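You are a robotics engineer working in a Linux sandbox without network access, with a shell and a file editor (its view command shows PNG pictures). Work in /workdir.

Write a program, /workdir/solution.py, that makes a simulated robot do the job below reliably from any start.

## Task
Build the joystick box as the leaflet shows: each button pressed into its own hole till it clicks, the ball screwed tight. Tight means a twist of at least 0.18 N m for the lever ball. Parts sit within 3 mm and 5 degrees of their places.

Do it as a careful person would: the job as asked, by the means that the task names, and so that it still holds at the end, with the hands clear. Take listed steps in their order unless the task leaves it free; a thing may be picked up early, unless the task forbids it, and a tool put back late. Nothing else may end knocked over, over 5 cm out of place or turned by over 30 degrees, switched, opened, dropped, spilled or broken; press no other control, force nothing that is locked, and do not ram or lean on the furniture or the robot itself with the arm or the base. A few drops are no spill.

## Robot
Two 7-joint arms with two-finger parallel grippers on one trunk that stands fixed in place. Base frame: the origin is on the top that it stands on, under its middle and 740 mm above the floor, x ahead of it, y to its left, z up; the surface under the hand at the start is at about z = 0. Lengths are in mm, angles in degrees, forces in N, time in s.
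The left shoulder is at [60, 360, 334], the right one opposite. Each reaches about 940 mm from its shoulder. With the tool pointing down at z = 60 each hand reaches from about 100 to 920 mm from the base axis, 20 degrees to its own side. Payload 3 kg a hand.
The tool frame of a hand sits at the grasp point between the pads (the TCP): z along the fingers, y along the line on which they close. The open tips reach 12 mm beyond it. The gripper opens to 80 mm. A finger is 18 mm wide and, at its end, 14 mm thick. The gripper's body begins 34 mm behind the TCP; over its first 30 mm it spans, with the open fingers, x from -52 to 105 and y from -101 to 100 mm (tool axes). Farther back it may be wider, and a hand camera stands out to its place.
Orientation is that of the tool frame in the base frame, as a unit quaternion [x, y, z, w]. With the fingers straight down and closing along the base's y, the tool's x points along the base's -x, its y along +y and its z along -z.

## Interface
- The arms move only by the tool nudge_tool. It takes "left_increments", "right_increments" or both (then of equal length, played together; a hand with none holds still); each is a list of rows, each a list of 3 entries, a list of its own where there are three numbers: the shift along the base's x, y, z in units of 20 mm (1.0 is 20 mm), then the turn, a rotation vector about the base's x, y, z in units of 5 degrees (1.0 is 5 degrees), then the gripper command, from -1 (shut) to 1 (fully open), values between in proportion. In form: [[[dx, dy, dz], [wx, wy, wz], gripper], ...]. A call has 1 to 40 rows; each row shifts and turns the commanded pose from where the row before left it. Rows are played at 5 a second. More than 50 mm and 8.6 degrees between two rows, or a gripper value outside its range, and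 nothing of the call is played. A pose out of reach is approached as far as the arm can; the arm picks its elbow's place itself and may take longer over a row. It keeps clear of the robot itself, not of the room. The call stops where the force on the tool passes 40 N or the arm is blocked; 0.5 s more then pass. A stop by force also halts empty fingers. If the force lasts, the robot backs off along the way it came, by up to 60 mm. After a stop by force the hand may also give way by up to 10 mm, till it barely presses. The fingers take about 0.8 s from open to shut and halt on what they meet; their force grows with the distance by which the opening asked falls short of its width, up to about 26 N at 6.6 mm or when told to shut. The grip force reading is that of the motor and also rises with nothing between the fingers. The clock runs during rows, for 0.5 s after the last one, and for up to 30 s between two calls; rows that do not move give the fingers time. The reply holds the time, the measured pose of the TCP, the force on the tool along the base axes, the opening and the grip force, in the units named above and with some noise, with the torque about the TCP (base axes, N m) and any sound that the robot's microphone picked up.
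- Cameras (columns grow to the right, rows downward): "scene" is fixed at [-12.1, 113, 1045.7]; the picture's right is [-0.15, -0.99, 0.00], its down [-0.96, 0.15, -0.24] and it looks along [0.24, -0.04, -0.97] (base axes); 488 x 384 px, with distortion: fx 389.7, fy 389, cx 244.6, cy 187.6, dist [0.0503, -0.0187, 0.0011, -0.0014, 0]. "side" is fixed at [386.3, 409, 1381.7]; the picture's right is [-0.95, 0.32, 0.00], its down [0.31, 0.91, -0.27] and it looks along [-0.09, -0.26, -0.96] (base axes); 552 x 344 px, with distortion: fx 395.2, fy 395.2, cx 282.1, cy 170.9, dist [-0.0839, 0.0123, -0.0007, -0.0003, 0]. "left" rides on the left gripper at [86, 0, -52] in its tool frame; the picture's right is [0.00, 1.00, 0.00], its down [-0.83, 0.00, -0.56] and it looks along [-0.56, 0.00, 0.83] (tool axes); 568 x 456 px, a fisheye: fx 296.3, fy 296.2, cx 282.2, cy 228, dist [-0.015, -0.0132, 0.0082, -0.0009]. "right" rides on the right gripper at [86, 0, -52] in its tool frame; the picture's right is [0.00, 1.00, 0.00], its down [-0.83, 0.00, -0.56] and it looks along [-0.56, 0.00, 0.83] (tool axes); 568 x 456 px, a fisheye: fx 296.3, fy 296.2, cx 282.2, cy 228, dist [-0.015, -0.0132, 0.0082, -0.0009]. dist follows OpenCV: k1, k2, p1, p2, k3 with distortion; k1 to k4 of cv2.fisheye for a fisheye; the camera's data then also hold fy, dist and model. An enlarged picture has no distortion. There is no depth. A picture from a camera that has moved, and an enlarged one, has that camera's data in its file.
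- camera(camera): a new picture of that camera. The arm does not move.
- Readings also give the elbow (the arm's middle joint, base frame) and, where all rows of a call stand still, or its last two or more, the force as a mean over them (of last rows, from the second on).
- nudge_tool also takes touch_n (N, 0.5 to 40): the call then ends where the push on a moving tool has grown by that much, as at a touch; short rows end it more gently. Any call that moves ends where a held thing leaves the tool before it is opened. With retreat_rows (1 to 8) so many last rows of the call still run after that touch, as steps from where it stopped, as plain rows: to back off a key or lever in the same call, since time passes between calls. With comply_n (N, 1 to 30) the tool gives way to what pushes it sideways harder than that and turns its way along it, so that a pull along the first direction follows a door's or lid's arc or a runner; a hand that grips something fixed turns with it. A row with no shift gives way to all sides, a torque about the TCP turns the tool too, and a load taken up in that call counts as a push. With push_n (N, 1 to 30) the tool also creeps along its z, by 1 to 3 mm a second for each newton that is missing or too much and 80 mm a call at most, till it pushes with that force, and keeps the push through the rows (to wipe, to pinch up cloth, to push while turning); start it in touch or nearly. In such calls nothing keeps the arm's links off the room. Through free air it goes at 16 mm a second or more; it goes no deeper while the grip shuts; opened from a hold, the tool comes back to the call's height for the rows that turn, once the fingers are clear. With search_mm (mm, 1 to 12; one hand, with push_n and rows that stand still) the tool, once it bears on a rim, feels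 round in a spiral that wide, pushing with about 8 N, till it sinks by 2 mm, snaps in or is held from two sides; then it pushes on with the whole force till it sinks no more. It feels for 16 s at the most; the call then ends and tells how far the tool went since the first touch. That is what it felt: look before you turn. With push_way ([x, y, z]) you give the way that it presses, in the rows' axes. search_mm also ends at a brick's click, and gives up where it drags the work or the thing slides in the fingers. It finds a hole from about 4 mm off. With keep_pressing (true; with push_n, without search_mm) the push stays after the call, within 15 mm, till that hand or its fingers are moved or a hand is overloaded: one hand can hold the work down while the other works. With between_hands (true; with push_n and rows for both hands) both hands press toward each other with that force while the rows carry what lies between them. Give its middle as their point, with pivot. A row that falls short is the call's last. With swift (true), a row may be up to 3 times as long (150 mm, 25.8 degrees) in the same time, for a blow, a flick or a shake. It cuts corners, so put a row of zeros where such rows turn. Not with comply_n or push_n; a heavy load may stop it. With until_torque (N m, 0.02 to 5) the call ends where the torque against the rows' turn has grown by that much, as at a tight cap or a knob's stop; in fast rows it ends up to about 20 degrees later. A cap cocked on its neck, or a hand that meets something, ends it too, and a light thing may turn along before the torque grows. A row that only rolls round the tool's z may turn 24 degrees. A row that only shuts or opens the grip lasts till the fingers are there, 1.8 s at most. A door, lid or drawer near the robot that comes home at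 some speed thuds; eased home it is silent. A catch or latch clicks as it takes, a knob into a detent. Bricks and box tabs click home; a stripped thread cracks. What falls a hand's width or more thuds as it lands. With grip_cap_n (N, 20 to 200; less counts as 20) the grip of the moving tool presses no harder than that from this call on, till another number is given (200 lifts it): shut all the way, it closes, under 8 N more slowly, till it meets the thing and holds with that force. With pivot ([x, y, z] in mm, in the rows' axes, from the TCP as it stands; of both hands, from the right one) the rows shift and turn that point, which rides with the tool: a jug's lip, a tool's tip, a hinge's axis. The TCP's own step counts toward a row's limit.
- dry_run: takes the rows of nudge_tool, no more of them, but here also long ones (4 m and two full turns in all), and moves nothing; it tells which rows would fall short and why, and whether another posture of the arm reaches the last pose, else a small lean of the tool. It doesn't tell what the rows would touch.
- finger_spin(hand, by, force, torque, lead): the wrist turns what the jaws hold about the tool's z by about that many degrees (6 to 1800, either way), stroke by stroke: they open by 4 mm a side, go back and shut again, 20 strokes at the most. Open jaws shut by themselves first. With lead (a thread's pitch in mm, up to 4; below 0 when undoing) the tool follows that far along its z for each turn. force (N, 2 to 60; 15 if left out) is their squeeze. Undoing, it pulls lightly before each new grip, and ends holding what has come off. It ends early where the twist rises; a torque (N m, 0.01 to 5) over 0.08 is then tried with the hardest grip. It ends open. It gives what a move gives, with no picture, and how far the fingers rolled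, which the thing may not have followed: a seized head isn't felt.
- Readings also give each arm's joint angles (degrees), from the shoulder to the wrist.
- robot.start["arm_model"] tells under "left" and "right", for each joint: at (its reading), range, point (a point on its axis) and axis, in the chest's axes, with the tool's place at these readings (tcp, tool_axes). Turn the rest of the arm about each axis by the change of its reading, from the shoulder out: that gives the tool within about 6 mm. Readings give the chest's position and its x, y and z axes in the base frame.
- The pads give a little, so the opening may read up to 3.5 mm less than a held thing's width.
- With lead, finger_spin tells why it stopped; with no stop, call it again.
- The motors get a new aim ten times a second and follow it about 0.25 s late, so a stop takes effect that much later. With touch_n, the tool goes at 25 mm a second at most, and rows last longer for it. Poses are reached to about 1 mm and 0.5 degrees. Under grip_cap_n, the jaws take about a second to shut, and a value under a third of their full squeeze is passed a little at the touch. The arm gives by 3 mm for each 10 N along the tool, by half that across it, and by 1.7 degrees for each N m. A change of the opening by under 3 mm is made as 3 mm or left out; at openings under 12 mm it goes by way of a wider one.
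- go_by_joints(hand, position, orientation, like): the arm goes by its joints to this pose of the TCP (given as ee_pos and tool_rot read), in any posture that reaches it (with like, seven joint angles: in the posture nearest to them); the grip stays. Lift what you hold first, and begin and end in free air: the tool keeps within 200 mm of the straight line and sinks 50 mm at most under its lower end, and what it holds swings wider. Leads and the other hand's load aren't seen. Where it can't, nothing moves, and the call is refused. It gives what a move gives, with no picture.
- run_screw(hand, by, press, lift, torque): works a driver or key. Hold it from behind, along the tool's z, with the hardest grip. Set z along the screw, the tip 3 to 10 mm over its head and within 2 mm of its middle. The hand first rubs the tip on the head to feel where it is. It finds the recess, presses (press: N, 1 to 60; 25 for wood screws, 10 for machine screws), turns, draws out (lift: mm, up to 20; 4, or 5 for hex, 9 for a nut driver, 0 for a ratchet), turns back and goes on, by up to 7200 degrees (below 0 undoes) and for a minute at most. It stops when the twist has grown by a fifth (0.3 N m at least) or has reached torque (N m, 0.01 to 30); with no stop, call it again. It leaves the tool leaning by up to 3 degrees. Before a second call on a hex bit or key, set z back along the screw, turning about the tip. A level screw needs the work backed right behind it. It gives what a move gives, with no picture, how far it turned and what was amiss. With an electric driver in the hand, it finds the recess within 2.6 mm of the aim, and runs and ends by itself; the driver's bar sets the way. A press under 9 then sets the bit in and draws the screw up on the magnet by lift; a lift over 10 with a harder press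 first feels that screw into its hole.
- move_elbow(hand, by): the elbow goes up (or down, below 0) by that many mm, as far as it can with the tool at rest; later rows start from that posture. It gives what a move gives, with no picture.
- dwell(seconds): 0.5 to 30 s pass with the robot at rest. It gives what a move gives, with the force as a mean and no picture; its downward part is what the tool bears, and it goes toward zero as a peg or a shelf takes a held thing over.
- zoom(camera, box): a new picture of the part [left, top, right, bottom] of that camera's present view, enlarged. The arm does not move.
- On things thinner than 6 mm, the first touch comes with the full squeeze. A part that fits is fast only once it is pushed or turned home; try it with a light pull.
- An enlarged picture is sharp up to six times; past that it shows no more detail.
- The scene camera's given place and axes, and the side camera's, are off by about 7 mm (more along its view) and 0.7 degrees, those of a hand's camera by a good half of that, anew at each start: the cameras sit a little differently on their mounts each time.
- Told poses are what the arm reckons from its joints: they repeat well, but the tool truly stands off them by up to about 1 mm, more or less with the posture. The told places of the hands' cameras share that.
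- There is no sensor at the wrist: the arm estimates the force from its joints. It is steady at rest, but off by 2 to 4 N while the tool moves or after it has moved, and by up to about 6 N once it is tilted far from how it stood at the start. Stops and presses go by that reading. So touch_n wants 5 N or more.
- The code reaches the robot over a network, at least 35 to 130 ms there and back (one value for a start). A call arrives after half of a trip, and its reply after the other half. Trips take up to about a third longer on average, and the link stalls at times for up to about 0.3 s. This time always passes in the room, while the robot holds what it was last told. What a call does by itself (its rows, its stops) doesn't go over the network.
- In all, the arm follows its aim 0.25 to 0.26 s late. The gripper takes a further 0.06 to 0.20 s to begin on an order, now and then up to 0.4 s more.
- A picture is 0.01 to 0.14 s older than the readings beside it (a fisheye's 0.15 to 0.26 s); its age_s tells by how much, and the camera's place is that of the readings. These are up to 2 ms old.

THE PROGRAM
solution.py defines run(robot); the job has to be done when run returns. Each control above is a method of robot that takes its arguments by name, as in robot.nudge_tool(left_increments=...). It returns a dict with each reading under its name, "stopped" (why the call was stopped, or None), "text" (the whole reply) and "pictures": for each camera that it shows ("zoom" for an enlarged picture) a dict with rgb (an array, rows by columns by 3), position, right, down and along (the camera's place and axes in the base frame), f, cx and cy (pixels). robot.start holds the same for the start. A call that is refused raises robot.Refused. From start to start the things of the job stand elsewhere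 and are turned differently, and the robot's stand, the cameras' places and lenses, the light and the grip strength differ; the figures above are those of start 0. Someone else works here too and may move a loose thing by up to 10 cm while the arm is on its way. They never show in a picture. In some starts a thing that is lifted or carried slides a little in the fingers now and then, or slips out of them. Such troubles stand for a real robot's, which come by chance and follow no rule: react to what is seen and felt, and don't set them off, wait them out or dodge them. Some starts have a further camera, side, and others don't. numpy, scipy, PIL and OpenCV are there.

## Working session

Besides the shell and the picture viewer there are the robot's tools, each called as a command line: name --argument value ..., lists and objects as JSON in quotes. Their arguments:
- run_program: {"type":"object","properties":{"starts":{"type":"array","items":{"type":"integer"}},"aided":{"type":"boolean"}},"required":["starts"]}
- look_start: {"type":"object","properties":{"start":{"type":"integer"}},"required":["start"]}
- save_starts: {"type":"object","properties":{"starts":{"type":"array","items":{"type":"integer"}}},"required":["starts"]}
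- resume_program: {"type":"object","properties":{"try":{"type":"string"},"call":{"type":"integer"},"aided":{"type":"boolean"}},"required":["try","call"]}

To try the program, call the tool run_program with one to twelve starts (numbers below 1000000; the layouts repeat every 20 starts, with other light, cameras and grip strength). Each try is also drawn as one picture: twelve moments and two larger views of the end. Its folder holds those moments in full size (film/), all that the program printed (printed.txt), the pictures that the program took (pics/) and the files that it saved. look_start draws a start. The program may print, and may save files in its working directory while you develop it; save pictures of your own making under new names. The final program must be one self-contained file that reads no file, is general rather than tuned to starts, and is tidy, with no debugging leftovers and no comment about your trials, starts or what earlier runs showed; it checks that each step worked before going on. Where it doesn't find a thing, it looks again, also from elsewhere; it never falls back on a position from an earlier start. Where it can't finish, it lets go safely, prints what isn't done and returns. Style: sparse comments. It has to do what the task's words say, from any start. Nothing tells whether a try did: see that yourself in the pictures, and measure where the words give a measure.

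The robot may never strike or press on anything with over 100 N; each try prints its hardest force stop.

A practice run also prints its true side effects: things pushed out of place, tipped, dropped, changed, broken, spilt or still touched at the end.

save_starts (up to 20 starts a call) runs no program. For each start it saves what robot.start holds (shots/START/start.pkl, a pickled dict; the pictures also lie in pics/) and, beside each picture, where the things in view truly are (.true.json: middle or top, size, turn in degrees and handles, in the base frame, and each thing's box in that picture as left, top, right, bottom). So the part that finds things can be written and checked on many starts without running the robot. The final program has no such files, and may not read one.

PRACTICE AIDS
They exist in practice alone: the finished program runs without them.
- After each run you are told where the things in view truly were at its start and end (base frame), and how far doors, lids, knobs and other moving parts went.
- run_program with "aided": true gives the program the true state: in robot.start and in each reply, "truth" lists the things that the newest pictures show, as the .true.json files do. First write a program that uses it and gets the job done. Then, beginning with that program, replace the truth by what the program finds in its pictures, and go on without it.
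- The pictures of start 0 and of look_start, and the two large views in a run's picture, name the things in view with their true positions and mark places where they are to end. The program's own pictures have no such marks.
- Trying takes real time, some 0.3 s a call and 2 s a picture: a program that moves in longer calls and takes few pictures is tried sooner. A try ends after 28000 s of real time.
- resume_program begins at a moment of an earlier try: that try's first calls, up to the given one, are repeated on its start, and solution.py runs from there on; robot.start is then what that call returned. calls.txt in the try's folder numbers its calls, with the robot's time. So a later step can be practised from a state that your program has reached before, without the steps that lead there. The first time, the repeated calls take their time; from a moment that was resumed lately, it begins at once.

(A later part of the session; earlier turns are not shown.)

```bash
cd /workdir && cat src/c_view.py src/d_scene.py
```

```text
def tones(light):
    """Brightness and two colour differences, with colour counting for more than shade."""
    mix = np.float32([[0.33, 0.33, 0.33], [1.2, -1.2, 0], [0, -1.2, 1.2]])
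    return (light + 0.001) ** 0.35 @ mix.T


class View:
    """A picture of a hand camera, with the pose of the tool that carried it."""

    def __init__(self, picture, tcp, mount, opening):
        self.rgb = picture["rgb"]
        self.light = cv2.GaussianBlur((self.rgb / np.float32(255)) ** 2.2, (0, 0), 0.9)
        self.focal = np.array([picture["f"], picture.get("fy", picture["f"])])
        self.centre = np.array([picture["cx"], picture["cy"]])
        self.dist = picture["dist"] if picture.get("model") == "fisheye" else None
        told = np.array([picture["right"], picture["down"], picture["along"]]).T
        self.tool = Pose(tcp, Rotation.from_matrix(told @ CAMERA.R.T).as_matrix())
        self.screens = [(self.tool, low - 0.7, high + 0.7) for low, high in hand_boxes(opening)]
        self.set_mount(mount)

    def set_mount(self, mount):
        self.eye = self.tool @ CAMERA.nudged(mount)

    def project(self, points):
        q = self.eye.into(points)
        if self.dist is None:
            flat = q[..., :2] / np.maximum(q[..., 2:], 1e-3)
        else:
            r = np.linalg.norm(q[..., :2], axis=-1, keepdims=True) + 1e-9
            theta = np.minimum(np.arctan2(r, q[..., 2:]), 1.4)
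            bend = 1 + sum(k * theta ** (2 * i + 2) for i, k in enumerate(self.dist))
            flat = q[..., :2] / r * theta * bend
        return flat * self.focal + self.centre

    def scale(self, point):
        """Pixels to the millimetre at a point."""
        depth = self.eye.into(point)
        return self.focal[0] / max(depth[2] if self.dist is None else np.linalg.norm(depth), 1)

    def sees(self, points, screens=()):
        pixels, size = self.project(points), np.array(self.rgb.shape[1::-1])
        seen = np.all((pixels >= 3) & (pixels <= size - 4), axis=-1)
        if self.dist is not None:
            seen &= np.linalg.norm(pixels - self.centre, axis=-1) < 0.51 * size[0]
        for screen in (*self.screens, *screens):
            seen &= ~box_hides(*screen, self.eye.p, points)
        return seen

    def sample(self, pixels):
        pixels = pixels.astype(np.float32)
        return cv2.remap(self.light, pixels[..., 0], pixels[..., 1], cv2.INTER_LINEAR,
                         borderMode=cv2.BORDER_REPLICATE)

    def colours(self, points):
        return self.sample(self.project(points)) ** (1 / 2.2)

    def edges_near(self, points, tangents, reach):
        """The strongest edge within reach mm across each point: pixel, normal and a weight from 0 to 1."""
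        pixels = self.project(points)
        along = unit(self.project(points + 0.05 * tangents) - pixels)
        normal = np.c_[along[:, 1], -along[:, 0]]
        span = max(1.5, reach * self.scale(points.mean(0)))
        steps = np.arange(-np.ceil(span) - 3, np.ceil(span) + 3.1, 0.5)
        line = pixels[:, None] + normal[:, None] * steps[:, None]
        lines = np.array([self.sample(line + along[:, None] * side) for side in (-3, -1, 1, 3)])
        profile = lines.mean(0)
        slopes = gaussian_filter1d(tones(lines), 1.5, axis=2, order=1)
        slope = np.linalg.norm(slopes.mean(0), axis=-1)
        grain = np.sqrt(slopes.var(0).sum(-1).mean(1, keepdims=True))
        inner = slope[:, 1:-1]
        peaks = (inner >= slope[:, :-2]) & (inner >= slope[:, 2:]) & (np.abs(steps[1:-1]) <= span)
        strength = peaks * inner ** 4 / (inner ** 4 + (1.8 * grain) ** 4 + 0.002 ** 4)
        best = (strength * inner ** 0.5 * np.exp(-(steps[1:-1] / span) ** 2)).argmax(1)
        # Blur mixes light, so an edge is placed in linear light.
        rise = (gaussian_filter1d(profile, 1.0, axis=1, order=1) ** 2).sum(-1) ** 2 + 1e-30
        offset = steps[best + 1]
        for _ in range(2):
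            pull = rise * np.exp(-((steps - offset[:, None]) / 1.5) ** 2)
            offset = np.clip(pull @ steps / pull.sum(1), steps[best + 1] - 1.5, steps[best + 1] + 1.5)
        return pixels + normal * offset[:, None], normal, strength[np.arange(len(best)), best]


class Match:
    """Edges of a model, paired with those found in a view."""

    def __init__(self, view, pose, edges, reach, screens=()):
        seen = view.sees(pose.out(edges[:, :3]), screens)
        self.view, self.points, self.share = view, edges[seen, :3], seen.mean()
        self.found, self.normal, self.weight = np.zeros((0, 2)), np.zeros((0, 2)), np.zeros(0)
        self.scale = view.scale(pose.p)
        if seen.any():
            self.found, self.normal, self.weight = view.edges_near(
                pose.out(self.points), edges[seen, 3:] @ pose.R.T, reach)

    def misses(self, pose):
        """How far each edge lies off, in mm."""
        return ((self.view.project(pose.out(self.points)) - self.found) * self.normal).sum(1) / self.scale

    def support(self, pose, within):
        return (self.weight * np.exp(-(self.misses(pose) / within) ** 2)).sum() / (len(self.weight) + 8)


def robust_step(misses, weight, doubts, x, reach):
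    """Moves x so that the misses shrink, outliers aside, and the doubts (in sigmas) stay small."""
    def both(x):
        return np.concatenate([misses(x), doubts(x)])

    value = both(x)
    slopes = np.array([both(x + 0.02 * e) - value for e in np.eye(len(x))]).T / 0.02
    step, count = np.zeros(len(x)), len(weight)
    for _ in range(6):
        left = (value + slopes @ step)[:count]
        trust = weight / (1 + (3 * left / reach) ** 2) ** 2 / (0.3 + reach / 2) ** 2
        weighted = slopes.T * np.r_[trust, np.ones(len(value) - count)]
        step = np.linalg.solve(weighted @ slopes + 1e-4 * np.eye(len(x)), -weighted @ value)
    return x + step


def level_pose(x):
    return Pose(np.array(x[:3], float), turn(UP * x[3]))


def fit_level(views, edges, pose, reaches, screens=(), leeway=0.3):
    """Fits a flat model that lies level, about at the given height. Gives its pose and the support for it."""
    x = np.r_[pose.p, heading(pose.R[:, 0])]
    for reach in reaches:
        matches = [Match(view, level_pose(x), edges, reach, screens) for view in views]
        x = robust_step(lambda x: np.concatenate([m.misses(level_pose(x)) for m in matches]),
                        np.concatenate([m.weight for m in matches]),
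                        lambda x: [(x[2] - pose.p[2]) / leeway], x, reach)
    return level_pose(x), max(m.support(level_pose(x), reaches[-1]) for m in matches)


def ground_grid(height, step):
    x, y = np.meshgrid(np.arange(0, 760, step), np.arange(-700, 800, step), indexing="ij")
    return np.stack([x, y, np.full(x.shape, height)], -1).astype(float)


def find_case(view, filled=(), leeway=0.3):
    """Matches a sketch of the case's top at every heading and fits the best guesses."""
    step, half = 4, 44
    grid = ground_grid(CASE_TOP, step)
    seen = view.sees(grid)
    colour = view.colours(grid)
    colour /= np.median(colour[seen], axis=0)
    darkness = 1 - np.minimum(colour.mean(-1), 1)
    violet = np.clip((colour[..., 2] - colour[..., 1]) / (colour.mean(-1) + 0.1), -0.5, 0.3)
    image = np.dstack([darkness, 2 * violet]) * seen[..., None]
    image = cv2.copyMakeBorder(image.astype(np.float32), *[half] * 4, cv2.BORDER_CONSTANT)
    span = np.arange(-half, half + 1) * step
    flat = np.dstack(np.meshgrid(span, span, indexing="ij"))
    guesses = []
    for yaw in range(-90, 90, 4):
        outside = box_gap(flat @ turn(UP * yaw)[:2, :2], -CASE_HALF, CASE_HALF)
        sketch = 1.0 * ((outside > -40) & (outside < 0)) - 1.3 * ((outside >= 0) & (outside < 22))
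        score = cv2.matchTemplate(image, np.dstack([sketch] * 2).astype(np.float32), cv2.TM_CCORR)
        guesses.append((score.max(), yaw, grid[np.unravel_index(score.argmax(), score.shape)]))
    guesses.sort(key=lambda guess: -guess[0])
    fits = [fit_level([view], case_edges(filled), Pose(place, turn(UP * (yaw + flip))),
                      (14, 10, 6, 4, 2.5, 2), leeway=leeway)
            for _, yaw, place in guesses[:3] for flip in (0, 180)]
    return max(fits, key=lambda fit: fit[1])


def case_in_camera(view):
    """The pose of the case in the frame of a camera that is not calibrated yet, and the support for it."""
    case, x = find_case(view, leeway=10)[0], np.zeros(6)
    for reach in (4, 3, 2, 1.5, 1, 1):
        match = Match(view, case.nudged(x), case_edges(), reach)
        x = robust_step(lambda x: match.misses(case.nudged(x)), match.weight, lambda x: x / 50, x, reach)
    return view.eye.inverse() @ case.nudged(x), match.support(case.nudged(x), 1)


def fit_mount(sightings):
    """Finds how a camera sits on its hand from pairs of the tool's pose and the case's pose in the camera.
    Also gives the pose of the case, and whether the sightings agree."""
    def misses(x):
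        case, seen = level_pose(x), [tool @ CAMERA.nudged(x[4:]) @ sighted for tool, sighted in sightings]
        return np.r_[(x[2] - CASE_TOP) / 0.3, x[4:7] / 10, x[7:],
                     np.ravel([((pose.p - case.p) / 0.5, turn_between(case.R, pose.R) / 0.15) for pose in seen])]

    first = sightings[0][0] @ CAMERA @ sightings[0][1]
    fit = least_squares(misses, np.r_[first.p, heading(first.R[:, 0]), np.zeros(6)])
    return fit.x[4:], level_pose(fit.x), np.abs(fit.fun).max() < 4


SHOULDERS = {"left": np.array([60.0, 360.0, 334.0]), "right": np.array([60.0, -360.0, 334.0])}
MAST_BOXES = [((-200, -26, 95), (88, 26, 130)), ((-200, -30, 95), (20, 30, 2000))]
WASHER_REST = 21.0
# The room, from the middle of the board.
SIDE_WALLS, FAR_WALL, DOOR_KNOB = 636.0, 362.0, ((318, -425, 155), (400, -357, 390))
HUES = {"red": (-15, 10), "ball": (-15, 10), "orange": (10, 25), "wood": (25, 38), "yellow": (38, 65),
        "green": (95, 155), "teal": (155, 203), "blue": (205, 240), "purple": (242, 300)}
LOOKALIKES = {"red": "ball", "ball": "red", "white": "washer", "washer": "white"}


class Scene:
    """What is known of the workplace."""

    def __init__(self):
        self.case = self.board = self.leaflet = self.rest = None
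        self.loose = {}
        self.fitted = []

    def seat(self, name):
        """Where a part's middle belongs."""
        if name in HOLES:
            return self.case.out([*HOLES[name], -5.0])
        above = 32.0 if name == "ball" else 0.0
        return self.case.out(SHAFT + UP * (above + SHAPES[name].half_height))

    def floor_gap(self, points):
        """How far each point is from the table, the board, the washer's rest and the top of the case."""
        gaps = [points[..., 2], box_gap(self.board.into(points), [*-BOARD_HALF, -30], [*BOARD_HALF, 0]),
                box_gap(self.case.into(points), [*-CASE_HALF, -60], [*CASE_HALF, 0])]
        if self.rest is not None:
            frame, half = self.rest
            gaps.append(box_gap(frame.into(points), [*-half, 0], [*half, 14]))
        return np.min(gaps, axis=0)

    def leaflet_gap(self, points):
        return box_gap(self.leaflet.into(points) @ LEAFLET_SLOPE, [0, -LEAFLET_HALF_WIDTH, -300],
                       [LEAFLET_LENGTH, LEAFLET_HALF_WIDTH, 0])

    def ground_gap(self, points):
        """How far each point is from all that a part can rest on."""
        gap = np.minimum(self.floor_gap(points), self.leaflet_gap(points))
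        if points[..., 2].max() > CASE_TOP - 5:
            for name in HOLES:
                hole = self.case.into(points) - [*HOLES[name], 0]
                if name in self.fitted:
                    gap = np.minimum(gap, cylinder_gap(hole, hole_radius(name) + 2, -5, 6))
                    gap = np.minimum(gap, cylinder_gap(hole, hole_radius(name) - 3, -5, 9.5))
                else:
                    gap = np.maximum(gap, hole_radius(name) - np.hypot(hole[..., 0], hole[..., 1]))
        return gap

    def is_over_case(self, points):
        return np.all(np.abs(self.case.into(points)[..., :2]) < CASE_HALF, axis=-1)

    def floor(self, points):
        is_over_board = np.all(np.abs(self.board.into(points)[..., :2]) < BOARD_HALF, axis=-1)
        return np.where(self.is_over_case(points), self.case.p[2], self.board.p[2] * is_over_board)

    def is_flat(self, near, radius):
        rings = np.vstack([circle(near, r, 16) for r in (radius, radius / 2)])[:, :3]
        rings[:, 2] = self.floor(near) + 5
        return np.abs(self.ground_gap(rings) - 5).max() < 0.1

    def is_over_rest(self, point):
        return self.rest is not None and np.all(np.abs(self.rest[0].into(point)[:2]) < self.rest[1] + [25, 0])

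    def gap(self, points, without=None):
        """How far each point is from all that stands on the table, and from the walls."""
        on_case, on_board = self.case.into(points), self.board.into(points)
        lever = (18, 0, 66) if "ball" in self.fitted else (7, 0, SHAFT_HEIGHT)
        gaps = [self.leaflet_gap(points),
                SIDE_WALLS - np.abs(on_board[..., 1]), FAR_WALL - on_board[..., 0], box_gap(on_board, *DOOR_KNOB),
                box_gap(on_case, [*-CASE_HALF, -60], [*CASE_HALF, -2]),
                cylinder_gap(on_case - SHAFT, *lever),
                cylinder_gap(points, 50, 0, 95),
                *(box_gap(points, *box) for box in MAST_BOXES),
                *(cylinder_gap(points - shoulder, 87, -400, 60) for shoulder in SHOULDERS.values())]
        if self.rest is not None and without != "washer":
            frame, half = self.rest
            gaps.append(box_gap(frame.into(points), [-half[0], -8, 0], [half[0], 8, 25]))
        placed = {name: Pose(self.seat(name), np.eye(3)) for name in self.fitted if name in HOLES}
        for name, pose in {**self.loose, **placed}.items():
            if name != without:
                shape = SHAPES[name]
                gaps.append(cylinder_gap(pose.into(points), shape.radius, -shape.half_height, shape.half_height))
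        return np.min(gaps, axis=0)

    def can_rest(self, name, pose):
        shape = SHAPES[name]
        if name == "ball":
            return abs(self.ground_gap(pose.p) - shape.radius) < 5
        if abs(pose.axis[2]) > 0.999:
            foot = self.ground_gap(pose.out(shape.skin * [0.8, 0.8, 1])).min()
            below = self.ground_gap(pose.p - UP * (shape.half_height - 4))
            return foot > -2 and (below < 6 or name == "washer")
        return abs(pose.axis[2]) < 0.3 or (pose.axis[2] < 0.99 and not self.is_flat(pose.p, shape.radius + 4))

    def screens(self):
        return [(self.case, np.r_[-CASE_HALF, -50], np.r_[CASE_HALF, -0.1]),
                (self.board, np.r_[-BOARD_HALF, -9], np.r_[BOARD_HALF, -1.5])]

    def contact_gaps(self, name, pose):
        """A tilted part must bear on something at both sides of its middle."""
        skin = pose.out(SHAPES[name].skin)
        gaps, is_ahead = self.ground_gap(skin), (skin - pose.p)[:, :2] @ pose.axis[:2] > 0
        return np.array([gaps[is_ahead].min(), gaps[~is_ahead].min()])

    def resting(self, name, near, sight, axis):
        """The pose of a part with this axis that rests on the ground, on the line of sight through near."""
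        pose = pose_along(near, axis)
        for _ in range(6):
            pose = pose.shifted(-sight / sight[2] * self.ground_gap(pose.out(SHAPES[name].skin)).min())
        return pose


def find_board(views, case):
    start, screen = Pose(np.r_[case.p[:2], BOARD_TOP], case.R), (case, np.r_[-CASE_HALF, -50], np.r_[CASE_HALF, 0])
    return fit_level(views, rectangle(BOARD_HALF, 12), start, (40, 20, 10, 5, 3, 2), [screen])


def find_leaflet(views, case):
    """Finds the leaflet by the dark panel in its lower right corner."""
    inner, outer = (on_leaflet(rectangle(PANEL_HALF + rim, 12, PANEL_MIDDLE))[:, :3] for rim in (-4, 4))
    x, y = np.meshgrid(np.arange(100, 330, 4), np.arange(-300, 300, 4), indexing="ij")
    feet = np.c_[x.ravel(), y.ravel(), np.zeros(x.size)] + [*case.p[:2], 0]
    score = 0
    for view in views:
        dark, light = (view.colours(feet[:, None] + ring).mean(-1) for ring in (inner, outer))
        contrast = 1 - np.percentile(dark, 75, axis=1) / (np.percentile(light, 25, axis=1) + 0.01)
        score = score + np.maximum(contrast, 0) * view.sees(feet + inner.mean(0))
    sheet = rectangle((150.5, LEAFLET_HALF_WIDTH), 10, (156.5, 0))
    edges = on_leaflet(np.vstack([rectangle(PANEL_HALF, 3, PANEL_MIDDLE), sheet]))
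    return fit_level(views, edges, Pose(feet[score.argmax()], np.eye(3)), (8, 6, 4, 3, 2))


def hue_and_saturation(colours):
    hsv = cv2.cvtColor(np.ascontiguousarray(colours, np.float32), cv2.COLOR_RGB2HSV)
    return (hsv[..., 0] + 40) % 360 - 40, hsv[..., 1], hsv[..., 2]


def has_colour(name, colours):
    """Which of these white-balanced colours suit a part."""
    hue, saturation, value = hue_and_saturation(colours)
    if name in HUES:
        return (hue > HUES[name][0]) & (hue < HUES[name][1]) & (saturation > 0.28)
    return value < 0.55 if name == "sleeve" else (saturation < 0.3) & (value > 0.45)


def disc(radius):
    return cv2.getStructuringElement(cv2.MORPH_ELLIPSE, (2 * radius + 1,) * 2)


class GroundMap:
    """A wide view laid out on the table, to spot the loose parts in."""
    STEP = 2

    def __init__(self, view, scene):
        self.grid = grid = ground_grid(20, self.STEP)
        self.on_case = scene.is_over_case(grid)
        grid[self.on_case, 2] = CASE_TOP + 12
        sheet = Pose(scene.leaflet.p, scene.leaflet.R @ LEAFLET_SLOPE)
        screens = [(scene.case, np.r_[-CASE_HALF - 5, -52], np.r_[CASE_HALF + 5, 3]),
                   (scene.case, SHAFT - [7, 7, 0], SHAFT + [7, 7, SHAFT_HEIGHT]),
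                   (sheet, np.array([8, -216, -300]), np.array([320, 216, 2])),
                   (ORIGIN, np.array([-60, -58, 0]), np.array([58, 58, 80])),
                   (ORIGIN, np.array([-60, -36, 60]), np.array([92, 36, 175]))]
        for shoulder in SHOULDERS.values():
            base = Pose(shoulder * [1, 1, 0], np.eye(3))
            screens += [(base, np.array([-160, -104, 0]), np.array([45, 104, 30])),
                        (base, np.array([-160, -72, 0]), np.array([78, 72, 400]))]
        on_board = scene.board.into(grid)[..., :2]
        seen = view.sees(grid, screens) & np.all(np.abs(on_board) < [FAR_WALL - 5, SIDE_WALLS - 10], axis=-1)
        for name in set(scene.fitted) & set(HOLES):
            seen &= np.linalg.norm((grid - scene.seat(name))[..., :2], axis=-1) > SHAPES[name].radius
        self.open, self.on_case = seen & ~self.on_case, seen & self.on_case
        colours = view.colours(grid)
        self.white = np.median(colours[self.open], axis=0) if self.open.any() else np.ones(3)
        self.colours = colours / self.white
        self.steepness = unit(view.eye.p - grid)[..., 2]

    def likelihood(self, name, on_case=False):
        area = self.on_case if on_case else self.open
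        _, saturation, value = hue_and_saturation(self.colours)
        if name == "sleeve":
            around = cv2.morphologyEx(value, cv2.MORPH_CLOSE, disc(9))
            return np.clip(2 - (2 if on_case else 2.5) * value / (around + 0.01), 0, 1) * (saturation < 0.45) * area
        if name in HUES or on_case:
            return (has_colour(name, self.colours) & (value > 0.5 * on_case) & area).astype(np.float32)
        other = cv2.dilate(((saturation > 0.55) | (value < 0.3) | ~self.open).astype(np.uint8), disc(3))
        slope = np.dstack(np.gradient(cv2.GaussianBlur(np.log(value + 0.05), (0, 0), 0.8)))
        slope *= ((other == 0) & (saturation < 0.3))[..., None] / np.hypot(0.03, np.linalg.norm(slope, axis=-1))[..., None]
        xx, xy, yy = (cv2.GaussianBlur(slope[..., i] * slope[..., j], (0, 0), 5) for i, j in ((0, 0), (0, 1), (1, 1)))
        return 2.5 * (xx + yy - np.hypot(xx - yy, 2 * xy))

    def spots(self, name, steepness, on_case):
        """The likeliest places of a part among those seen at least that steeply."""
        radius = round(SHAPES[name].radius / self.STEP)
        kernel = disc(radius).astype(np.float32)
        score = cv2.filter2D(self.likelihood(name, on_case).astype(np.float32), -1, kernel / kernel.sum())
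        score = cv2.GaussianBlur(score, (0, 0), radius / 3) * self.steepness ** 2
        spots = []
        while len(spots) < 4 and score.max() > (0.25 if name in ("white", "washer") else 0.12):
            row, column = np.unravel_index(score.argmax(), score.shape)
            spots.append((self.steepness[row, column], self.grid[row, column]))
            cv2.circle(score, (int(column), int(row)), 15, 0, -1)
        return [spot for seen, spot in spots if seen >= steepness]

    def find_rest(self):
        """The wooden rest of the washer, as a frame and half sizes."""
        wood = cv2.morphologyEx(self.likelihood("wood").astype(np.uint8), cv2.MORPH_CLOSE, disc(8))
        for contour in cv2.findContours(wood, cv2.RETR_EXTERNAL, cv2.CHAIN_APPROX_SIMPLE)[0]:
            flat = self.grid[contour[:, 0, 1], contour[:, 0, 0], :2].astype(np.float32)
            middle, size, yaw = cv2.minAreaRect(flat)
            if 30 < min(size) < 55 and 55 < max(size) < 130:
                return Pose(np.r_[middle, 0], turn(UP * (yaw + 90 * (size[0] < size[1])))), np.sort(size)[::-1] / 2 + 2
        return None


def fit_part(view, name, start, reaches, doubts, screens=()):
    """Fits a part's outline to a view. Gives its pose and the support for it."""
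    x = np.zeros(6)
    for reach in reaches:
        pose = start.nudged(x)
        match = Match(view, pose, SHAPES[name].outline(pose.into(view.eye.p)), reach, screens)
        x = robust_step(lambda x: match.misses(start.nudged(x)), match.weight,
                        lambda x: np.r_[doubts(start.nudged(x)), x[3:] @ start.axis, x[:3] / 30], x, reach)
    pose = start.nudged(x)
    return pose, match.support(pose, max(0.4, 1.6 / match.scale)) * min(1, match.share / 0.5)


def rough_scores(view, name, poses, reach, screens=()):
    """Slides the outline of each pose over the picture. Gives the best score and place of each."""
    if not poses:
        return []
    scale = view.scale(poses[0].p)
    image = cv2.GaussianBlur(tones(view.light), (0, 0), max(0.5, 0.35 * scale))
    slopes = np.stack(np.gradient(image, axis=(1, 0)), -1) * scale
    span = np.arange(-reach, reach + 0.1, 1.0)
    moves = np.stack(np.meshgrid(span, span), -1).reshape(-1, 2) @ view.eye.R[:, :2].T
    sight = poses[0].p - view.eye.p
    moves -= moves[:, 2:] * sight / sight[2]
    results = []
    for pose in poses:
        edges = SHAPES[name].outline(pose.into(view.eye.p))
        edges = edges[view.sees(pose.out(edges[:, :3]), screens)]
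        points = pose.out(edges[:, :3])
        pixels = view.project(points)
        along = unit(view.project(points + 0.05 * edges[:, 3:] @ pose.R.T) - pixels)
        at = pixels + (view.project(pose.p + moves) - view.project(pose.p))[:, None]
        at = np.clip(np.round(at).astype(int), 0, np.array(image.shape[1::-1]) - 1)
        slope = slopes[at[..., 1], at[..., 0]]
        across = ((slope[..., 0] * along[:, 1:] - slope[..., 1] * along[:, :1]) ** 2).sum(-1)
        score = (across ** 2 / ((slope ** 2).sum((-1, -2)) + 1e-9) / (across + 0.05 ** 2)).sum(1) / (len(edges) + 30)
        results.append((score.max(), pose.shifted(moves[score.argmax()])))
    return sorted(results, key=lambda result: -result[0])


def tilted(tilt, bearing):
    return turn(UP * bearing) @ turn([0, tilt, 0]) @ UP


def colour_share(view, name, pose, white, screens):
    """How much of what should show a part's colour does so."""
    points = pose.out(SHAPES[name].skin * 0.8)
    points = points[view.sees(points, screens)]
    if not len(points):
        return 0.0
    colours = view.colours(points[None]) / white
    suits = has_colour(name, colours)
    if name == "sleeve":  # things in the shade are dark too, but not evenly so
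        suits &= colours.max(-1) < 1.7 * np.percentile(colours.max(-1), 25)
    return suits.mean()


def find_ball_axis(view, middle, screens=()):
    """The axis of the ball, if the dark hole in its foot shows."""
    slants = np.array([(bearing, tilt) for tilt in range(0, 70, 3) for bearing in range(0, 360, 3)])
    frames = turn(swing(UP, view.eye.p - middle)) @ Rotation.from_euler("ZY", slants, degrees=True).as_matrix()
    rings = np.vstack([circle(UP * SHAPES["ball"].half_height, radius, 12)[:, :3] for radius in (1.8, 4.8)])
    points = middle + rings @ frames.transpose(0, 2, 1)
    colours = view.colours(points)
    hole, around = np.split(np.sort(colours[..., 0].reshape(-1, 2, 12)), 2, axis=1)
    is_red = (colours[:, 12:, 0] > 1.2 * colours[:, 12:, 1]).mean(1) > 0.8
    contrast = (1 - hole[:, 0, -3] / (around[:, 0, 1] + 0.02)) * (is_red & view.sees(points, screens).all(1))
    best = contrast > max(0.22, 0.8 * contrast.max())
    return -unit(frames[best, :, 2].mean(0)) if best.any() else None


def resting_poses(scene, name, near, sight):
    """The ways in which a part can rest on the line of sight through near, in groups of like ones."""
    shape = SHAPES[name]
    if name == "ball":
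        return [[scene.resting(name, near, sight, UP)]]

    def standing_on(base, axis):
        pose = pose_along(near, axis)
        return pose.shifted(sight / sight[2] * (base - pose.out(shape.skin)[:, 2].min()))

    flat = scene.is_flat(near, shape.radius + 15)
    bases = [scene.floor(near)] if flat or scene.is_over_case(near) else [0, BOARD_TOP]
    if name == "washer" and (scene.rest is None or scene.is_over_rest(near)):
        bases = [WASHER_REST] + bases
    tilts = {"washer": [], "sleeve": [90]}.get(name, [83])
    if not flat:
        tilts += {"washer": [12, 24], "sleeve": [76, 62]}.get(name, [22, 65, 105, 158])
        tilts += [10, 45, 135] * bool(scene.is_over_case(near))
    axes = [tilted(tilt, bearing) for tilt in tilts for bearing in range(0, 360, 12)]
    return [[standing_on(base, axis) for base in bases for axis in ((UP, -UP) if name in HOLES else (UP,))],
            [scene.resting(name, near, sight, axis) for axis in axes],
            [standing_on(0, axis) for axis in axes if 0 in bases and not flat]]


def examine(view, scene, name, near, white, reach=9, like=None):
    """The pose of a loose part that lies about at near, and the support for it."""
    shape = SHAPES[name]
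    groups = [[like]] if like else resting_poses(scene, name, near, unit(near - view.eye.p))
    starts = [pose for group in groups for _, pose in rough_scores(view, name, group, reach, scene.screens())[:4]]
    fits = [(0, starts[0])]
    for start in starts:
        is_level, flat = abs(start.axis[2]) > 0.999, scene.is_flat(start.p, shape.radius + 4)

        def doubts(pose):
            if name == "ball":
                return np.r_[scene.ground_gap(pose.p) - shape.radius + 1, (pose.axis - start.axis) / 0.005]
            if is_level:
                return np.r_[(pose.p[2] - start.p[2]) / 0.3, (pose.axis - start.axis) / 0.005]
            return np.r_[scene.contact_gaps(name, pose) / 0.4,
                         (pose.axis - start.axis) / [0.2, 0.2, 0.01 if flat else 0.1]]

        pose, support = fit_part(view, name, start, (2.5, 2, 1.5, 1, 0.7), doubts, scene.screens())
        support *= min(1, 0.5 + colour_share(view, name, pose, white, scene.screens()))
        if is_level and name != "ball":
            pose = pose.shifted(UP * (start.p[2] - pose.p[2]))
        if scene.can_rest(name, pose):
            fits.append((support + (0.025 + 0.025 * pose.axis[2] if is_level else 0), pose))
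    support, pose = max(fits, key=lambda fit: fit[0])
    axis = find_ball_axis(view, pose.p) if name == "ball" else None
    return pose if axis is None else pose_along(pose.p, axis), support
```

```bash
cd /workdir && cat src/e_arm.py; cat my/log.py; cat my/rep.py; cat my/st.py
```

```text
def glide(start, end, step=20.0):
    """Poses on the straight way from start to end that ease in and out."""
    change = np.r_[end.p - start.p, turn_between(start.R, end.R)]
    size = max(np.linalg.norm(change[:3]) / step, np.linalg.norm(change[3:]) / 6)
    ramp = min(3, int(size + 0.5))
    count = int(np.ceil(size)) + ramp or 1
    speed = np.minimum(np.minimum(np.arange(1, count + 1), np.arange(count, 0, -1)), ramp + 1)
    return [start.nudged(share * change) for share in np.cumsum(speed) / speed.sum()]


def strides(first, last, degrees):
    """Postures on the straight way from the first to the last."""
    count = 1 + int(np.max(np.abs(last - first) * [1, 1, 1, 1, 1, 1, 0.25]) / degrees)
    return np.linspace(first, last, count + 1)[1:]


def stacked(poses):
    return np.array([pose.p for pose in poses]), np.array([pose.R for pose in poses])


class Chain:
    """The joints of an arm."""

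    def __init__(self, start, hand):
        model = start["arm_model"][hand]
        chest = Pose(np.array(start["chest position"]), np.array(start["chest axes"]).T)
        self.at, (self.low, self.high) = np.array(model["at"]), np.array(model["range"]).T
        self.low[3] = 40
        self.points, self.axes = chest.out(model["point"]), unit(model["axis"] @ chest.R.T)
        self.tool = chest @ Pose(np.array(model["tcp"]), Rotation.from_matrix(model["tool_axes"]).as_matrix().T)

    def frames(self, angles):
        """For each posture: the joints' points and axes, and the tool's place and axes."""
        turns = turn(((angles - self.at).T[..., None] * self.axes[:, None]).reshape(-1, 3)).reshape(7, -1, 3, 3)
        rotation, shift, points, axes = np.eye(3)[None], np.zeros((len(angles), 3)), [], []
        for point, axis, step in zip(self.points, self.axes, turns):
            points.append(rotation @ point + shift)
            rotation = rotation @ step
            axes.append(rotation @ axis)
            shift = points[-1] - rotation @ point
        return np.stack(points, 1), np.stack(axes, 1), rotation @ self.tool.p + shift, rotation @ self.tool.R

    def poses(self, angles):
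        return [Pose(*tool) for tool in zip(*self.frames(angles)[2:])]

    def paced(self, first, last, step):
        """Postures from the first to the last that move the tool by a row each."""
        fine = np.vstack([first, strides(first, last, 0.1)])
        places, tools = self.frames(fine)[2:]
        turns = np.degrees(Rotation.from_matrix(tools[1:] @ tools[:-1].transpose(0, 2, 1)).magnitude())
        rows = np.cumsum(np.maximum(np.linalg.norm(np.diff(places, axis=0), axis=1) / step, turns / 7))
        return fine[1 + np.searchsorted(rows, np.linspace(0, rows[-1], int(rows[-1]) + 2)[1:])]

    def step(self, angles, places, tools, free=(1,)):
        """Turns the free joints towards these tool poses. Also gives how far off the tool was."""
        points, axes, place, tool = self.frames(angles)
        miss = np.c_[(places - place) / 1000, Rotation.from_matrix(tools @ tool.transpose(0, 2, 1)).as_rotvec()]
        size = np.linalg.norm(miss * [4, 4, 4, 1, 1, 1], axis=1)
        slopes = np.concatenate([np.cross(axes, place[:, None] - points) / 1000, axes], -1) * np.c_[list(free)]
        pull = np.linalg.solve(slopes.transpose(0, 2, 1) @ slopes + 1e-4 * np.eye(6), miss[..., None])
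        return angles + np.degrees(slopes @ pull)[..., 0] / np.maximum(1, size / 0.4)[:, None], size

    def track(self, angles, path):
        """The postures along a path of the tool, on which the robot turns its joints as little as it can."""
        postures = [angles[None]]
        for pose in path:
            postures.append(self.step(self.step(postures[-1], pose.p, pose.R)[0], pose.p, pose.R)[0])
        return np.vstack(postures)

    def postures(self, poses, roll):
        """For each pose, the posture with the elbow up and the upper arm rolled by that much, or NaN."""
        places, tools = stacked(poses)
        angles = np.tile([0.0, -10, roll, 135, 0, 55, -45], (len(poses), 1))
        angles[:, 0] = self.axes[0, 2] * heading((places - self.points[0]).T) - roll
        for _ in range(16):
            angles, miss = self.step(angles, places, tools, free=(1, 1, 0, 1, 1, 1, 1))
        angles[:, 6] = wrap(angles[:, 6] + 45) - 45
        return np.where(miss[:, None] < 0.01, angles, np.nan)

    def margins(self, angles):
        return np.minimum(angles - self.low, self.high - angles)

    def balls(self, angles):
        """Centres and radii of balls that wrap the elbow, the forearm and the wrist."""
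        points, axes, _, _ = self.frames(angles)
        elbow, wrist, inward = points[:, 3], points[:, 5], self.axes[0, 2] * axes[:, 5]
        forearm = wrist + 200 * unit(elbow - wrist)
        centres = [elbow + 45 * axes[:, 3], elbow - 45 * axes[:, 3], forearm, wrist, wrist + 65 * inward,
                   (forearm + wrist) / 2 + 55 * inward]
        return np.stack(centres, 1), np.array([56, 56, 75, 70, 68, 68])


class Arm:
    def __init__(self, robot, hand):
        self.robot, self.hand, self.chain = robot, hand, Chain(robot.start, hand)
        self.mount, self.opening = np.zeros(6), 80.0
        self.holds = self.held = None
        self.clicks = 0
        self.read(robot.start)
        self.aim = self.pose

    def read(self, reply):
        self.pose = Pose(np.array(reply[f"{self.hand}_ee_pos"], float),
                         Rotation.from_quat(reply[f"{self.hand}_tool_rot"]).as_matrix())
        self.angles = np.array(reply[f"{self.hand}_joint angles"], float)
        self.width = reply[f"{self.hand}_grip_width"]
        self.force = np.array(reply[f"{self.hand}_force"], float)
        self.clicks += any(sound in str(reply.get("heard")) for sound in ("snap", "click"))

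    def rows(self, path):
        return {f"{self.hand}_increments": [
            [((end.p - start.p) / 20).tolist(), (turn_between(start.R, end.R) / 5).tolist(), self.opening / 40 - 1]
            for start, end in zip([self.aim, *path], path)]}

    def try_out(self, path):
        return self.robot.dry_run(**self.rows(path))["text"]

    def arrive(self, reply, aim, may_stop=False):
        self.read(reply)
        self.aim = aim if self.is_at(aim, 3, 2) and not reply["stopped"] else self.pose
        if self.holds and self.width < 8:
            name, self.holds = self.holds, None
            raise Trouble(f"the {name} part slipped out of the fingers")
        if reply["stopped"] and not may_stop:
            raise Trouble(reply["stopped"])

    def follow(self, path, **options):
        """Moves the tool through up to 40 poses. Tells whether a touch ended that."""
        try:
            reply = self.robot.nudge_tool(**self.rows(path), **options)
        except self.robot.Refused as refusal:
            raise Blocked(refusal) from refusal
        self.arrive(reply, path[-1], may_stop=bool(options))
        return bool(reply["stopped"])

    def travel(self, route, goal):
        """Leads the tool along a route of postures at a gentle pace, and keeps the elbow to it."""
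        chain = self.chain
        for leg in range(1, len(route)):
            postures = chain.paced(route[leg - 1], route[leg], 22 if self.holds else 36)
            path = chain.poses(postures)
            path[-1] = goal if leg == len(route) - 1 else path[-1]
            while path:
                foreseen = chain.track(self.angles, path[:39])[1:]
                drift = np.linalg.norm(chain.balls(foreseen)[0] - chain.balls(postures[:39])[0], axis=-1).max(1)
                count = min(len(drift), max(2, np.argmax(np.r_[drift > 15, True])))
                if "fall short" in self.try_out(path[:count]):
                    raise Blocked(f"the way of the {self.hand} arm is barred")
                self.follow(path[:count] + [path[count - 1]])
                if not self.is_at(path[count - 1], 10, 5):
                    raise Blocked(f"the {self.hand} arm fell short")
                self.take_posture(postures[count - 1])
                path, postures = path[count:], postures[count:]

    def take_posture(self, angles):
        if np.abs(angles - self.angles).max() > 6:
            with suppress(self.robot.Refused):
                orientation = Rotation.from_matrix(self.aim.R).as_quat().tolist()
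                self.arrive(self.robot.go_by_joints(hand=self.hand, position=self.aim.p.tolist(),
                                                    orientation=orientation, like=angles.tolist()), self.aim)

    def is_at(self, pose, distance, degrees):
        return (np.linalg.norm(pose.p - self.pose.p) < distance
                and np.linalg.norm(turn_between(self.pose.R, pose.R)) < degrees)

    def shift(self, by, step=20.0, **options):
        count = max(1, int(np.ceil(np.linalg.norm(by) / step)))
        path = [self.aim.shifted(by * (i + 1) / count) for i in range(count)]
        return self.follow(path + path[-1:], **options)

    def move(self, goal, step=20.0):
        path = glide(self.aim, goal, step)
        self.follow(path + path[-1:])

    def settle(self, goal, within):
        """Takes out what the hand lacks of a nearby goal."""
        for _ in range(4):
            if np.linalg.norm((goal.p - self.pose.p) * [1, 1, 0.5]) < within:
                break
            self.shift(goal.p - self.pose.p, 10)

    def press(self, depth):
        """Sinks the aim a little, so that the arm's give makes the force."""
        path = [self.aim.shifted(-UP * depth * share) for share in (0.25, 0.5, 0.75, 1, 1, 1)]
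        if not self.follow(path, touch_n=30):
            self.aim = path[-1]

    def stay(self, rows, **options):
        return self.follow([self.aim] * rows, **options)

    def grip(self, opening):
        self.opening = float(np.clip(opening, 0, 80))
        self.stay(2)

    def let_go(self, opening):
        self.holds = None
        self.grip(opening)

    def spin(self, by, torque):
        """Screws in what the jaws hold. Tells whether the torque was reached."""
        reply = self.robot.finger_spin(hand=self.hand, by=by, force=15, torque=torque, lead=1.0)
        self.read(reply)
        self.holds, self.aim, self.opening = None, self.pose, self.width
        return "torque asked" in (reply["stopped"] or "")

    def view(self, reply, key):
        return View(reply["pictures"][key], self.pose.p, self.mount, self.width)

    def look(self):
        return self.view(self.robot.camera(camera=self.hand), self.hand)

    def zoom(self, point, radius):
        """An enlarged picture of what lies within radius of a point."""
        wide = self.robot.start["pictures"][self.hand]
        lens = View(wide, self.pose.p, self.mount, self.width)
        lens.tool = self.pose
        lens.set_mount(self.mount)
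        size = np.array(wide["rgb"].shape[1::-1])
        half = int(np.clip(radius * lens.scale(point), 47, 0.4 * size.min()))
        middle = np.clip(lens.project(point), half + 1, size - half - 1).astype(int)
        box = [int(edge) for edge in (*(middle - half), *(middle + half))]
        return self.view(self.robot.zoom(camera=self.hand, box=box), "zoom")


# ---------------- development only ----------------
import pickle, time, traceback
np.set_printoptions(precision=1, suppress=True, linewidth=200)
class Rec:
    def __init__(s, robot):
        s._r = robot; s.start = robot.start; s.Refused = robot.Refused; s.last = robot.start; s.n = 0; s.truth = {}; s.pics = []
        s._t(robot.start)
    def _t(s, r):
        for t in r.get('truth') or []: s.truth[t['name']] = t
    def __getattr__(s, k):
        f = getattr(s._r, k)
        def g(**kw):
            try: r = f(**kw)
            except s.Refused as e: L('    REFUSED', k, e, np.array(kw.get('position', 0)), np.array(kw.get('like', 0))); s.n += 1; raise
            s.n += 1; s._t(r)
            if k == 'go_by_joints':
                d = np.array(r[kw['hand'] + '_joint angles']) - kw['like']
                if np.abs(d).max() > 12 or r['stopped']: L('    POSTURE', np.array(kw['position']), np.array(kw['like']), d, r['stopped'])
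            if 'left_ee_pos' in r: s.last = r
            o = {a: b for a, b in kw.items() if 'increments' not in a}
            if k == 'dry_run' and 'short' in r['text']: L('    dry', r['text'].replace(' would fall short','').replace(' (1 is at the shoulder)','')[:4]+' '+r['text'].split('(',1)[1][:170])
            if k in ('nudge_tool', 'finger_spin') and (o or r['stopped'] or r.get('heard')):
                h = kw.get('hand') or [a for a in kw if 'incr' in a][0].split('_')[0]
                L('    ', k, o, r[h + '_ee_pos'], 'F', r[h + '_force'], 'w', r[h + '_grip_width'], r.get('heard'), (r['stopped'] or '')[:100].replace('the force on the tool changed by as much as was asked', 'TOUCH')[:80], [v for a, v in r.items() if 'went since' in a or 'rolled' in a])
            return r
        return g
    def T(s, n):
        n = {'case': 'joystick case', 'red': 'red arc'}.get(n, n)
        for k, t in s.truth.items():
            if n in k: return t
LOG = open('log.txt', 'w')
def L(*a): _print(f"[{RB.n} {RB.last['clock']:.0f}]", *a, file=LOG, flush=True)
_print = print
def print(*a): L('PRINT', *a); _print(*[str(x)[:90] for x in a])
def TR(n):
    t = RB.T(n); return (np.array(t['centre']), t['tilt']) if t else (np.full(3, np.nan), None)
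def wrapf(owner, name, after):
    f = owner[name] if isinstance(owner, dict) else getattr(owner, name)
    def g(*a, **k):
        r = f(*a, **k); after(r, *a, **k); return r
    owner.__setitem__(name, g) if isinstance(owner, dict) else setattr(owner, name, g)
G = globals(); DUMP = []
def keep(kind, view, **k):
    v = dict(view.__dict__); v.pop('light'); v['rgb'] = cv2.imencode('.png', v['rgb'])[1]
    v['tool'] = (view.tool.p, view.tool.R); v['eye'] = (view.eye.p, view.eye.R); v['screens'] = [(a, b) for _, a, b in view.screens]
    sc = JB.scene; P = lambda p: p and (p.p, p.R)
    DUMP.append(dict(kind=kind, n=RB.n, view=v, case=P(sc.case), board=P(sc.board), leaflet=P(sc.leaflet), fitted=list(sc.fitted), white=JB.white, hand=JB.arm.hand,
                     truth={n: TR(n) for n in STEPS + ['case']}, **{a: P(b) if isinstance(b, Pose) else b for a, b in k.items()}))
def _ex(r, view, scene, name, near, white, reach=9, like=None):
    L('  examine', name, 'like' if like else '', r[0].p, f'tilt {angle(r[0].axis, UP):.0f} sup {r[1]:.2f} err', r[0].p - TR(name)[0], TR(name)[1])
    if like: keep('close', view, name=name, like=like, pose=r[0])
wrapf(G, 'examine', _ex)
import collections, resource
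FITS = []
def _fp(r, view, *a, **k):
    FITS.append((r, view))
    if len(FITS) > 1: FITS[-2] = (FITS[-2][0], None)
wrapf(G, 'fit_part', _fp)
wrapf(G, 'fit_level', lambda r, *a, **k: FITS.append((r, None)))
wrapf(G, 'fit_mount', lambda r, v: L('mount', r[0], r[1].p - TR('case')[0], r[2], f'yaw {heading(r[1].R[:, 0]):.2f}'))
wrapf(Job, 'map_furniture', lambda r, j, v: L('furniture', [round(f[0][1], 2) for f in FITS[-2:]], j.scene.board and j.scene.board.p, j.scene.leaflet and j.scene.leaflet.p))
wrapf(Job, 'refit_case', lambda r, j, v: L('  case', j.scene.case.p, f'{heading(j.scene.case.R[:, 0]):.1f} sup {FITS[-1][0][1]:.2f} err', (j.scene.case.p - TR('case')[0])[:2]))
_mh = Job.measure_held
def mh(j, v):
    b = j.arm.held; n0 = len(FITS); r = _mh(j, v); a = j.arm; p = v.tool @ a.held
    L('  held', b.p, '->', a.held.p, f'lean {lean_in_hand(b.axis):.1f} -> {lean_in_hand(a.held.axis):.1f} sup {max(f[0][1] for f in FITS[n0:]):.2f} err', p.p - TR(a.holds)[0], f'tilt {angle(p.axis, UP):.1f}', TR(a.holds)[1])
    keep('held', v, name=a.holds, before=b, pose=a.held); return r
Job.measure_held = mh
def _hs(r, j, n):
    L('  over seat', r, f'{max(f[0][1] for f in FITS[-int(np.ceil(HANDLING[n].entry / 4)):]):.2f} true', TR(n)[0] - j.scene.seat(n), TR(n)[1]); keep('seat', FITS[-1][1], name=n)
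wrapf(Job, 'height_over_seat', _hs)
wrapf(Job, 'pick', lambda r, j, n: L('PICKED', n, j.arm.hand, f'w {j.arm.width} lean {lean_in_hand(j.arm.held.axis):.0f} q {j.arm.angles}'))
wrapf(Job, 'set_down', lambda r, j: L('SET DOWN', j.arm.pose.p))
wrapf(Arm, 'settle', lambda r, a, goal, w: L('    settled', a.pose.p - goal.p, 'aim', a.aim.p - goal.p, 'rot', turn_between(goal.R, a.pose.R)))
def _fo(r, a, reply, aim, may_stop=False):
    if JB.scene.board is not None:
        g = arm_room(JB.scene, a, a.angles[None])[0]
        if g < 0: L('    ELBOW', a.hand, a.angles, f'gap {g:.0f}')
    if not may_stop and not a.is_at(aim, 3, 2): L('    short', a.hand, a.pose.p - aim.p, turn_between(aim.R, a.pose.R))
wrapf(G, 'find_route', lambda r, sc, a, stops: r is not None or L('    no route', a.hand, stops[0].p, 'tail', -stops[0].axis * 10))
wrapf(Job, 'survey', lambda r, j, w: L('SURVEY missing', [n for n in STEPS if n not in (*j.scene.loose, *j.scene.fitted)]))
wrapf(Arm, 'arrive', _fo)
_ji = Job.__init__
def ji(j, r):
    global JB; JB = j; _ji(j, r)
Job.__init__ = ji
_run = run
def run(robot):
    global RB; RB = Rec(robot)
    try: _run(RB)
    except Exception: _print(traceback.format_exc()[-600:])
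    L('END', len(JB.scene.fitted), f'cpu {time.process_time():.0f} mem {resource.getrusage(0).ru_maxrss // 1024}'); pickle.dump(DUMP, open('dump.pkl', 'wb'))
STATES = []
_tinit = Trouble.__init__
def tinit(t, *a):
    _tinit(t, *a); sc = JB.scene; P = lambda p: p and (p.p, p.R)
    STATES.append(dict(n=RB.n, why=str(a), case=P(sc.case), board=P(sc.board), leaflet=P(sc.leaflet), rest=sc.rest and (P(sc.rest[0]), sc.rest[1]), fitted=list(sc.fitted),
        loose={n: P(p) for n, p in sc.loose.items()}, hand=JB.arm.hand, truth=dict(RB.truth),
        arms={h: dict(angles=a.angles, pose=P(a.pose), holds=a.holds, held=P(a.held), mount=a.mount, width=a.width) for h, a in JB.arms.items()}))
    pickle.dump(STATES, open('states.pkl', 'wb'))
Trouble.__init__ = tinit
def _id(r, j, arm, view, name, near):
    if j.was_held: keep('ident', view, name=name, near=near, pose=r, arm=arm.hand)
wrapf(Job, 'identify', _id)
wrapf(G, 'find_ball_axis', lambda r, v, m, screens=(): screens and keep('hole', v, name='ball', near=m))
wrapf(Job, 'find_hole', lambda r, j: L('HOLE', j.arm.held.axis * 10, f'tilt {angle((j.arm.pose @ j.arm.held).axis, UP):.0f}', TR('ball')[1]))
import sys,re,glob
N=60
for d in sorted(sum((glob.glob(f'/workdir/runs/{a}*') for a in sys.argv[1:]),[])):
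    out=[]
    for l in open(d+'/log.txt').read().splitlines():
        n=l[1:].split()[0]; b=l.split('] ',1)[1].strip()
        if m:=re.match(r'PICKED (\w+) (\w)\w+ w (\S+) lean (\S+)',b): out.append(f'{m[1]}:{m[2]}{m[4]}')
        elif b.startswith('SET DOWN'): out.append('>')
        elif m:=re.match(r'DROPPED AT (.*)',b): out.append('\n  DROP'+re.sub(r'[\s.]+',' ',m[1]))
        elif b.startswith('PRINT') and 'dropped' not in b: out.append(f'<{n} {b[6:70]}>')
        elif re.match(r'HOLE|ELBOW|END',b): out.append(f'({n} '+re.sub(r'\s+',' ',b)[:70]+')')
        elif 'search_mm' in b: out.append('S')
        elif 'no route' in b: out.append('nr')
    s=' '.join(out); s=re.sub(r'(nr ){2,}',lambda m:f'nr*{len(m[0])//3} ',s); s=re.sub(r'(<\d+ ([^>]*)> )(<\d+ \2> )+',lambda m:m[1]+f'x{m[0].count("<")} ',s)
    print('==',d.split('/')[-1],s[:2500])
from ld import *
import types
START=pickle.load(open('/workdir/shots/0/start.pkl','rb'))
class R0: start=START; Refused=RuntimeError
def state(run,i):
    S=pickle.load(open(glob.glob(f'/workdir/runs/{run}*')[0]+'/states.pkl','rb'))
    if i is None:
        for k,s in enumerate(S): print(k,s['n'],s['why'][:70])
        return
    s=S[i]; sc=mkscene(s); arms={}
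    for h,a in s['arms'].items():
        A=arms[h]=Arm(R0,h); A.angles=a['angles']; A.pose=A.aim=PP(a['pose']); A.holds=a['holds']; A.held=PP(a['held']); A.width=a['width']
    return s,sc,arms
```

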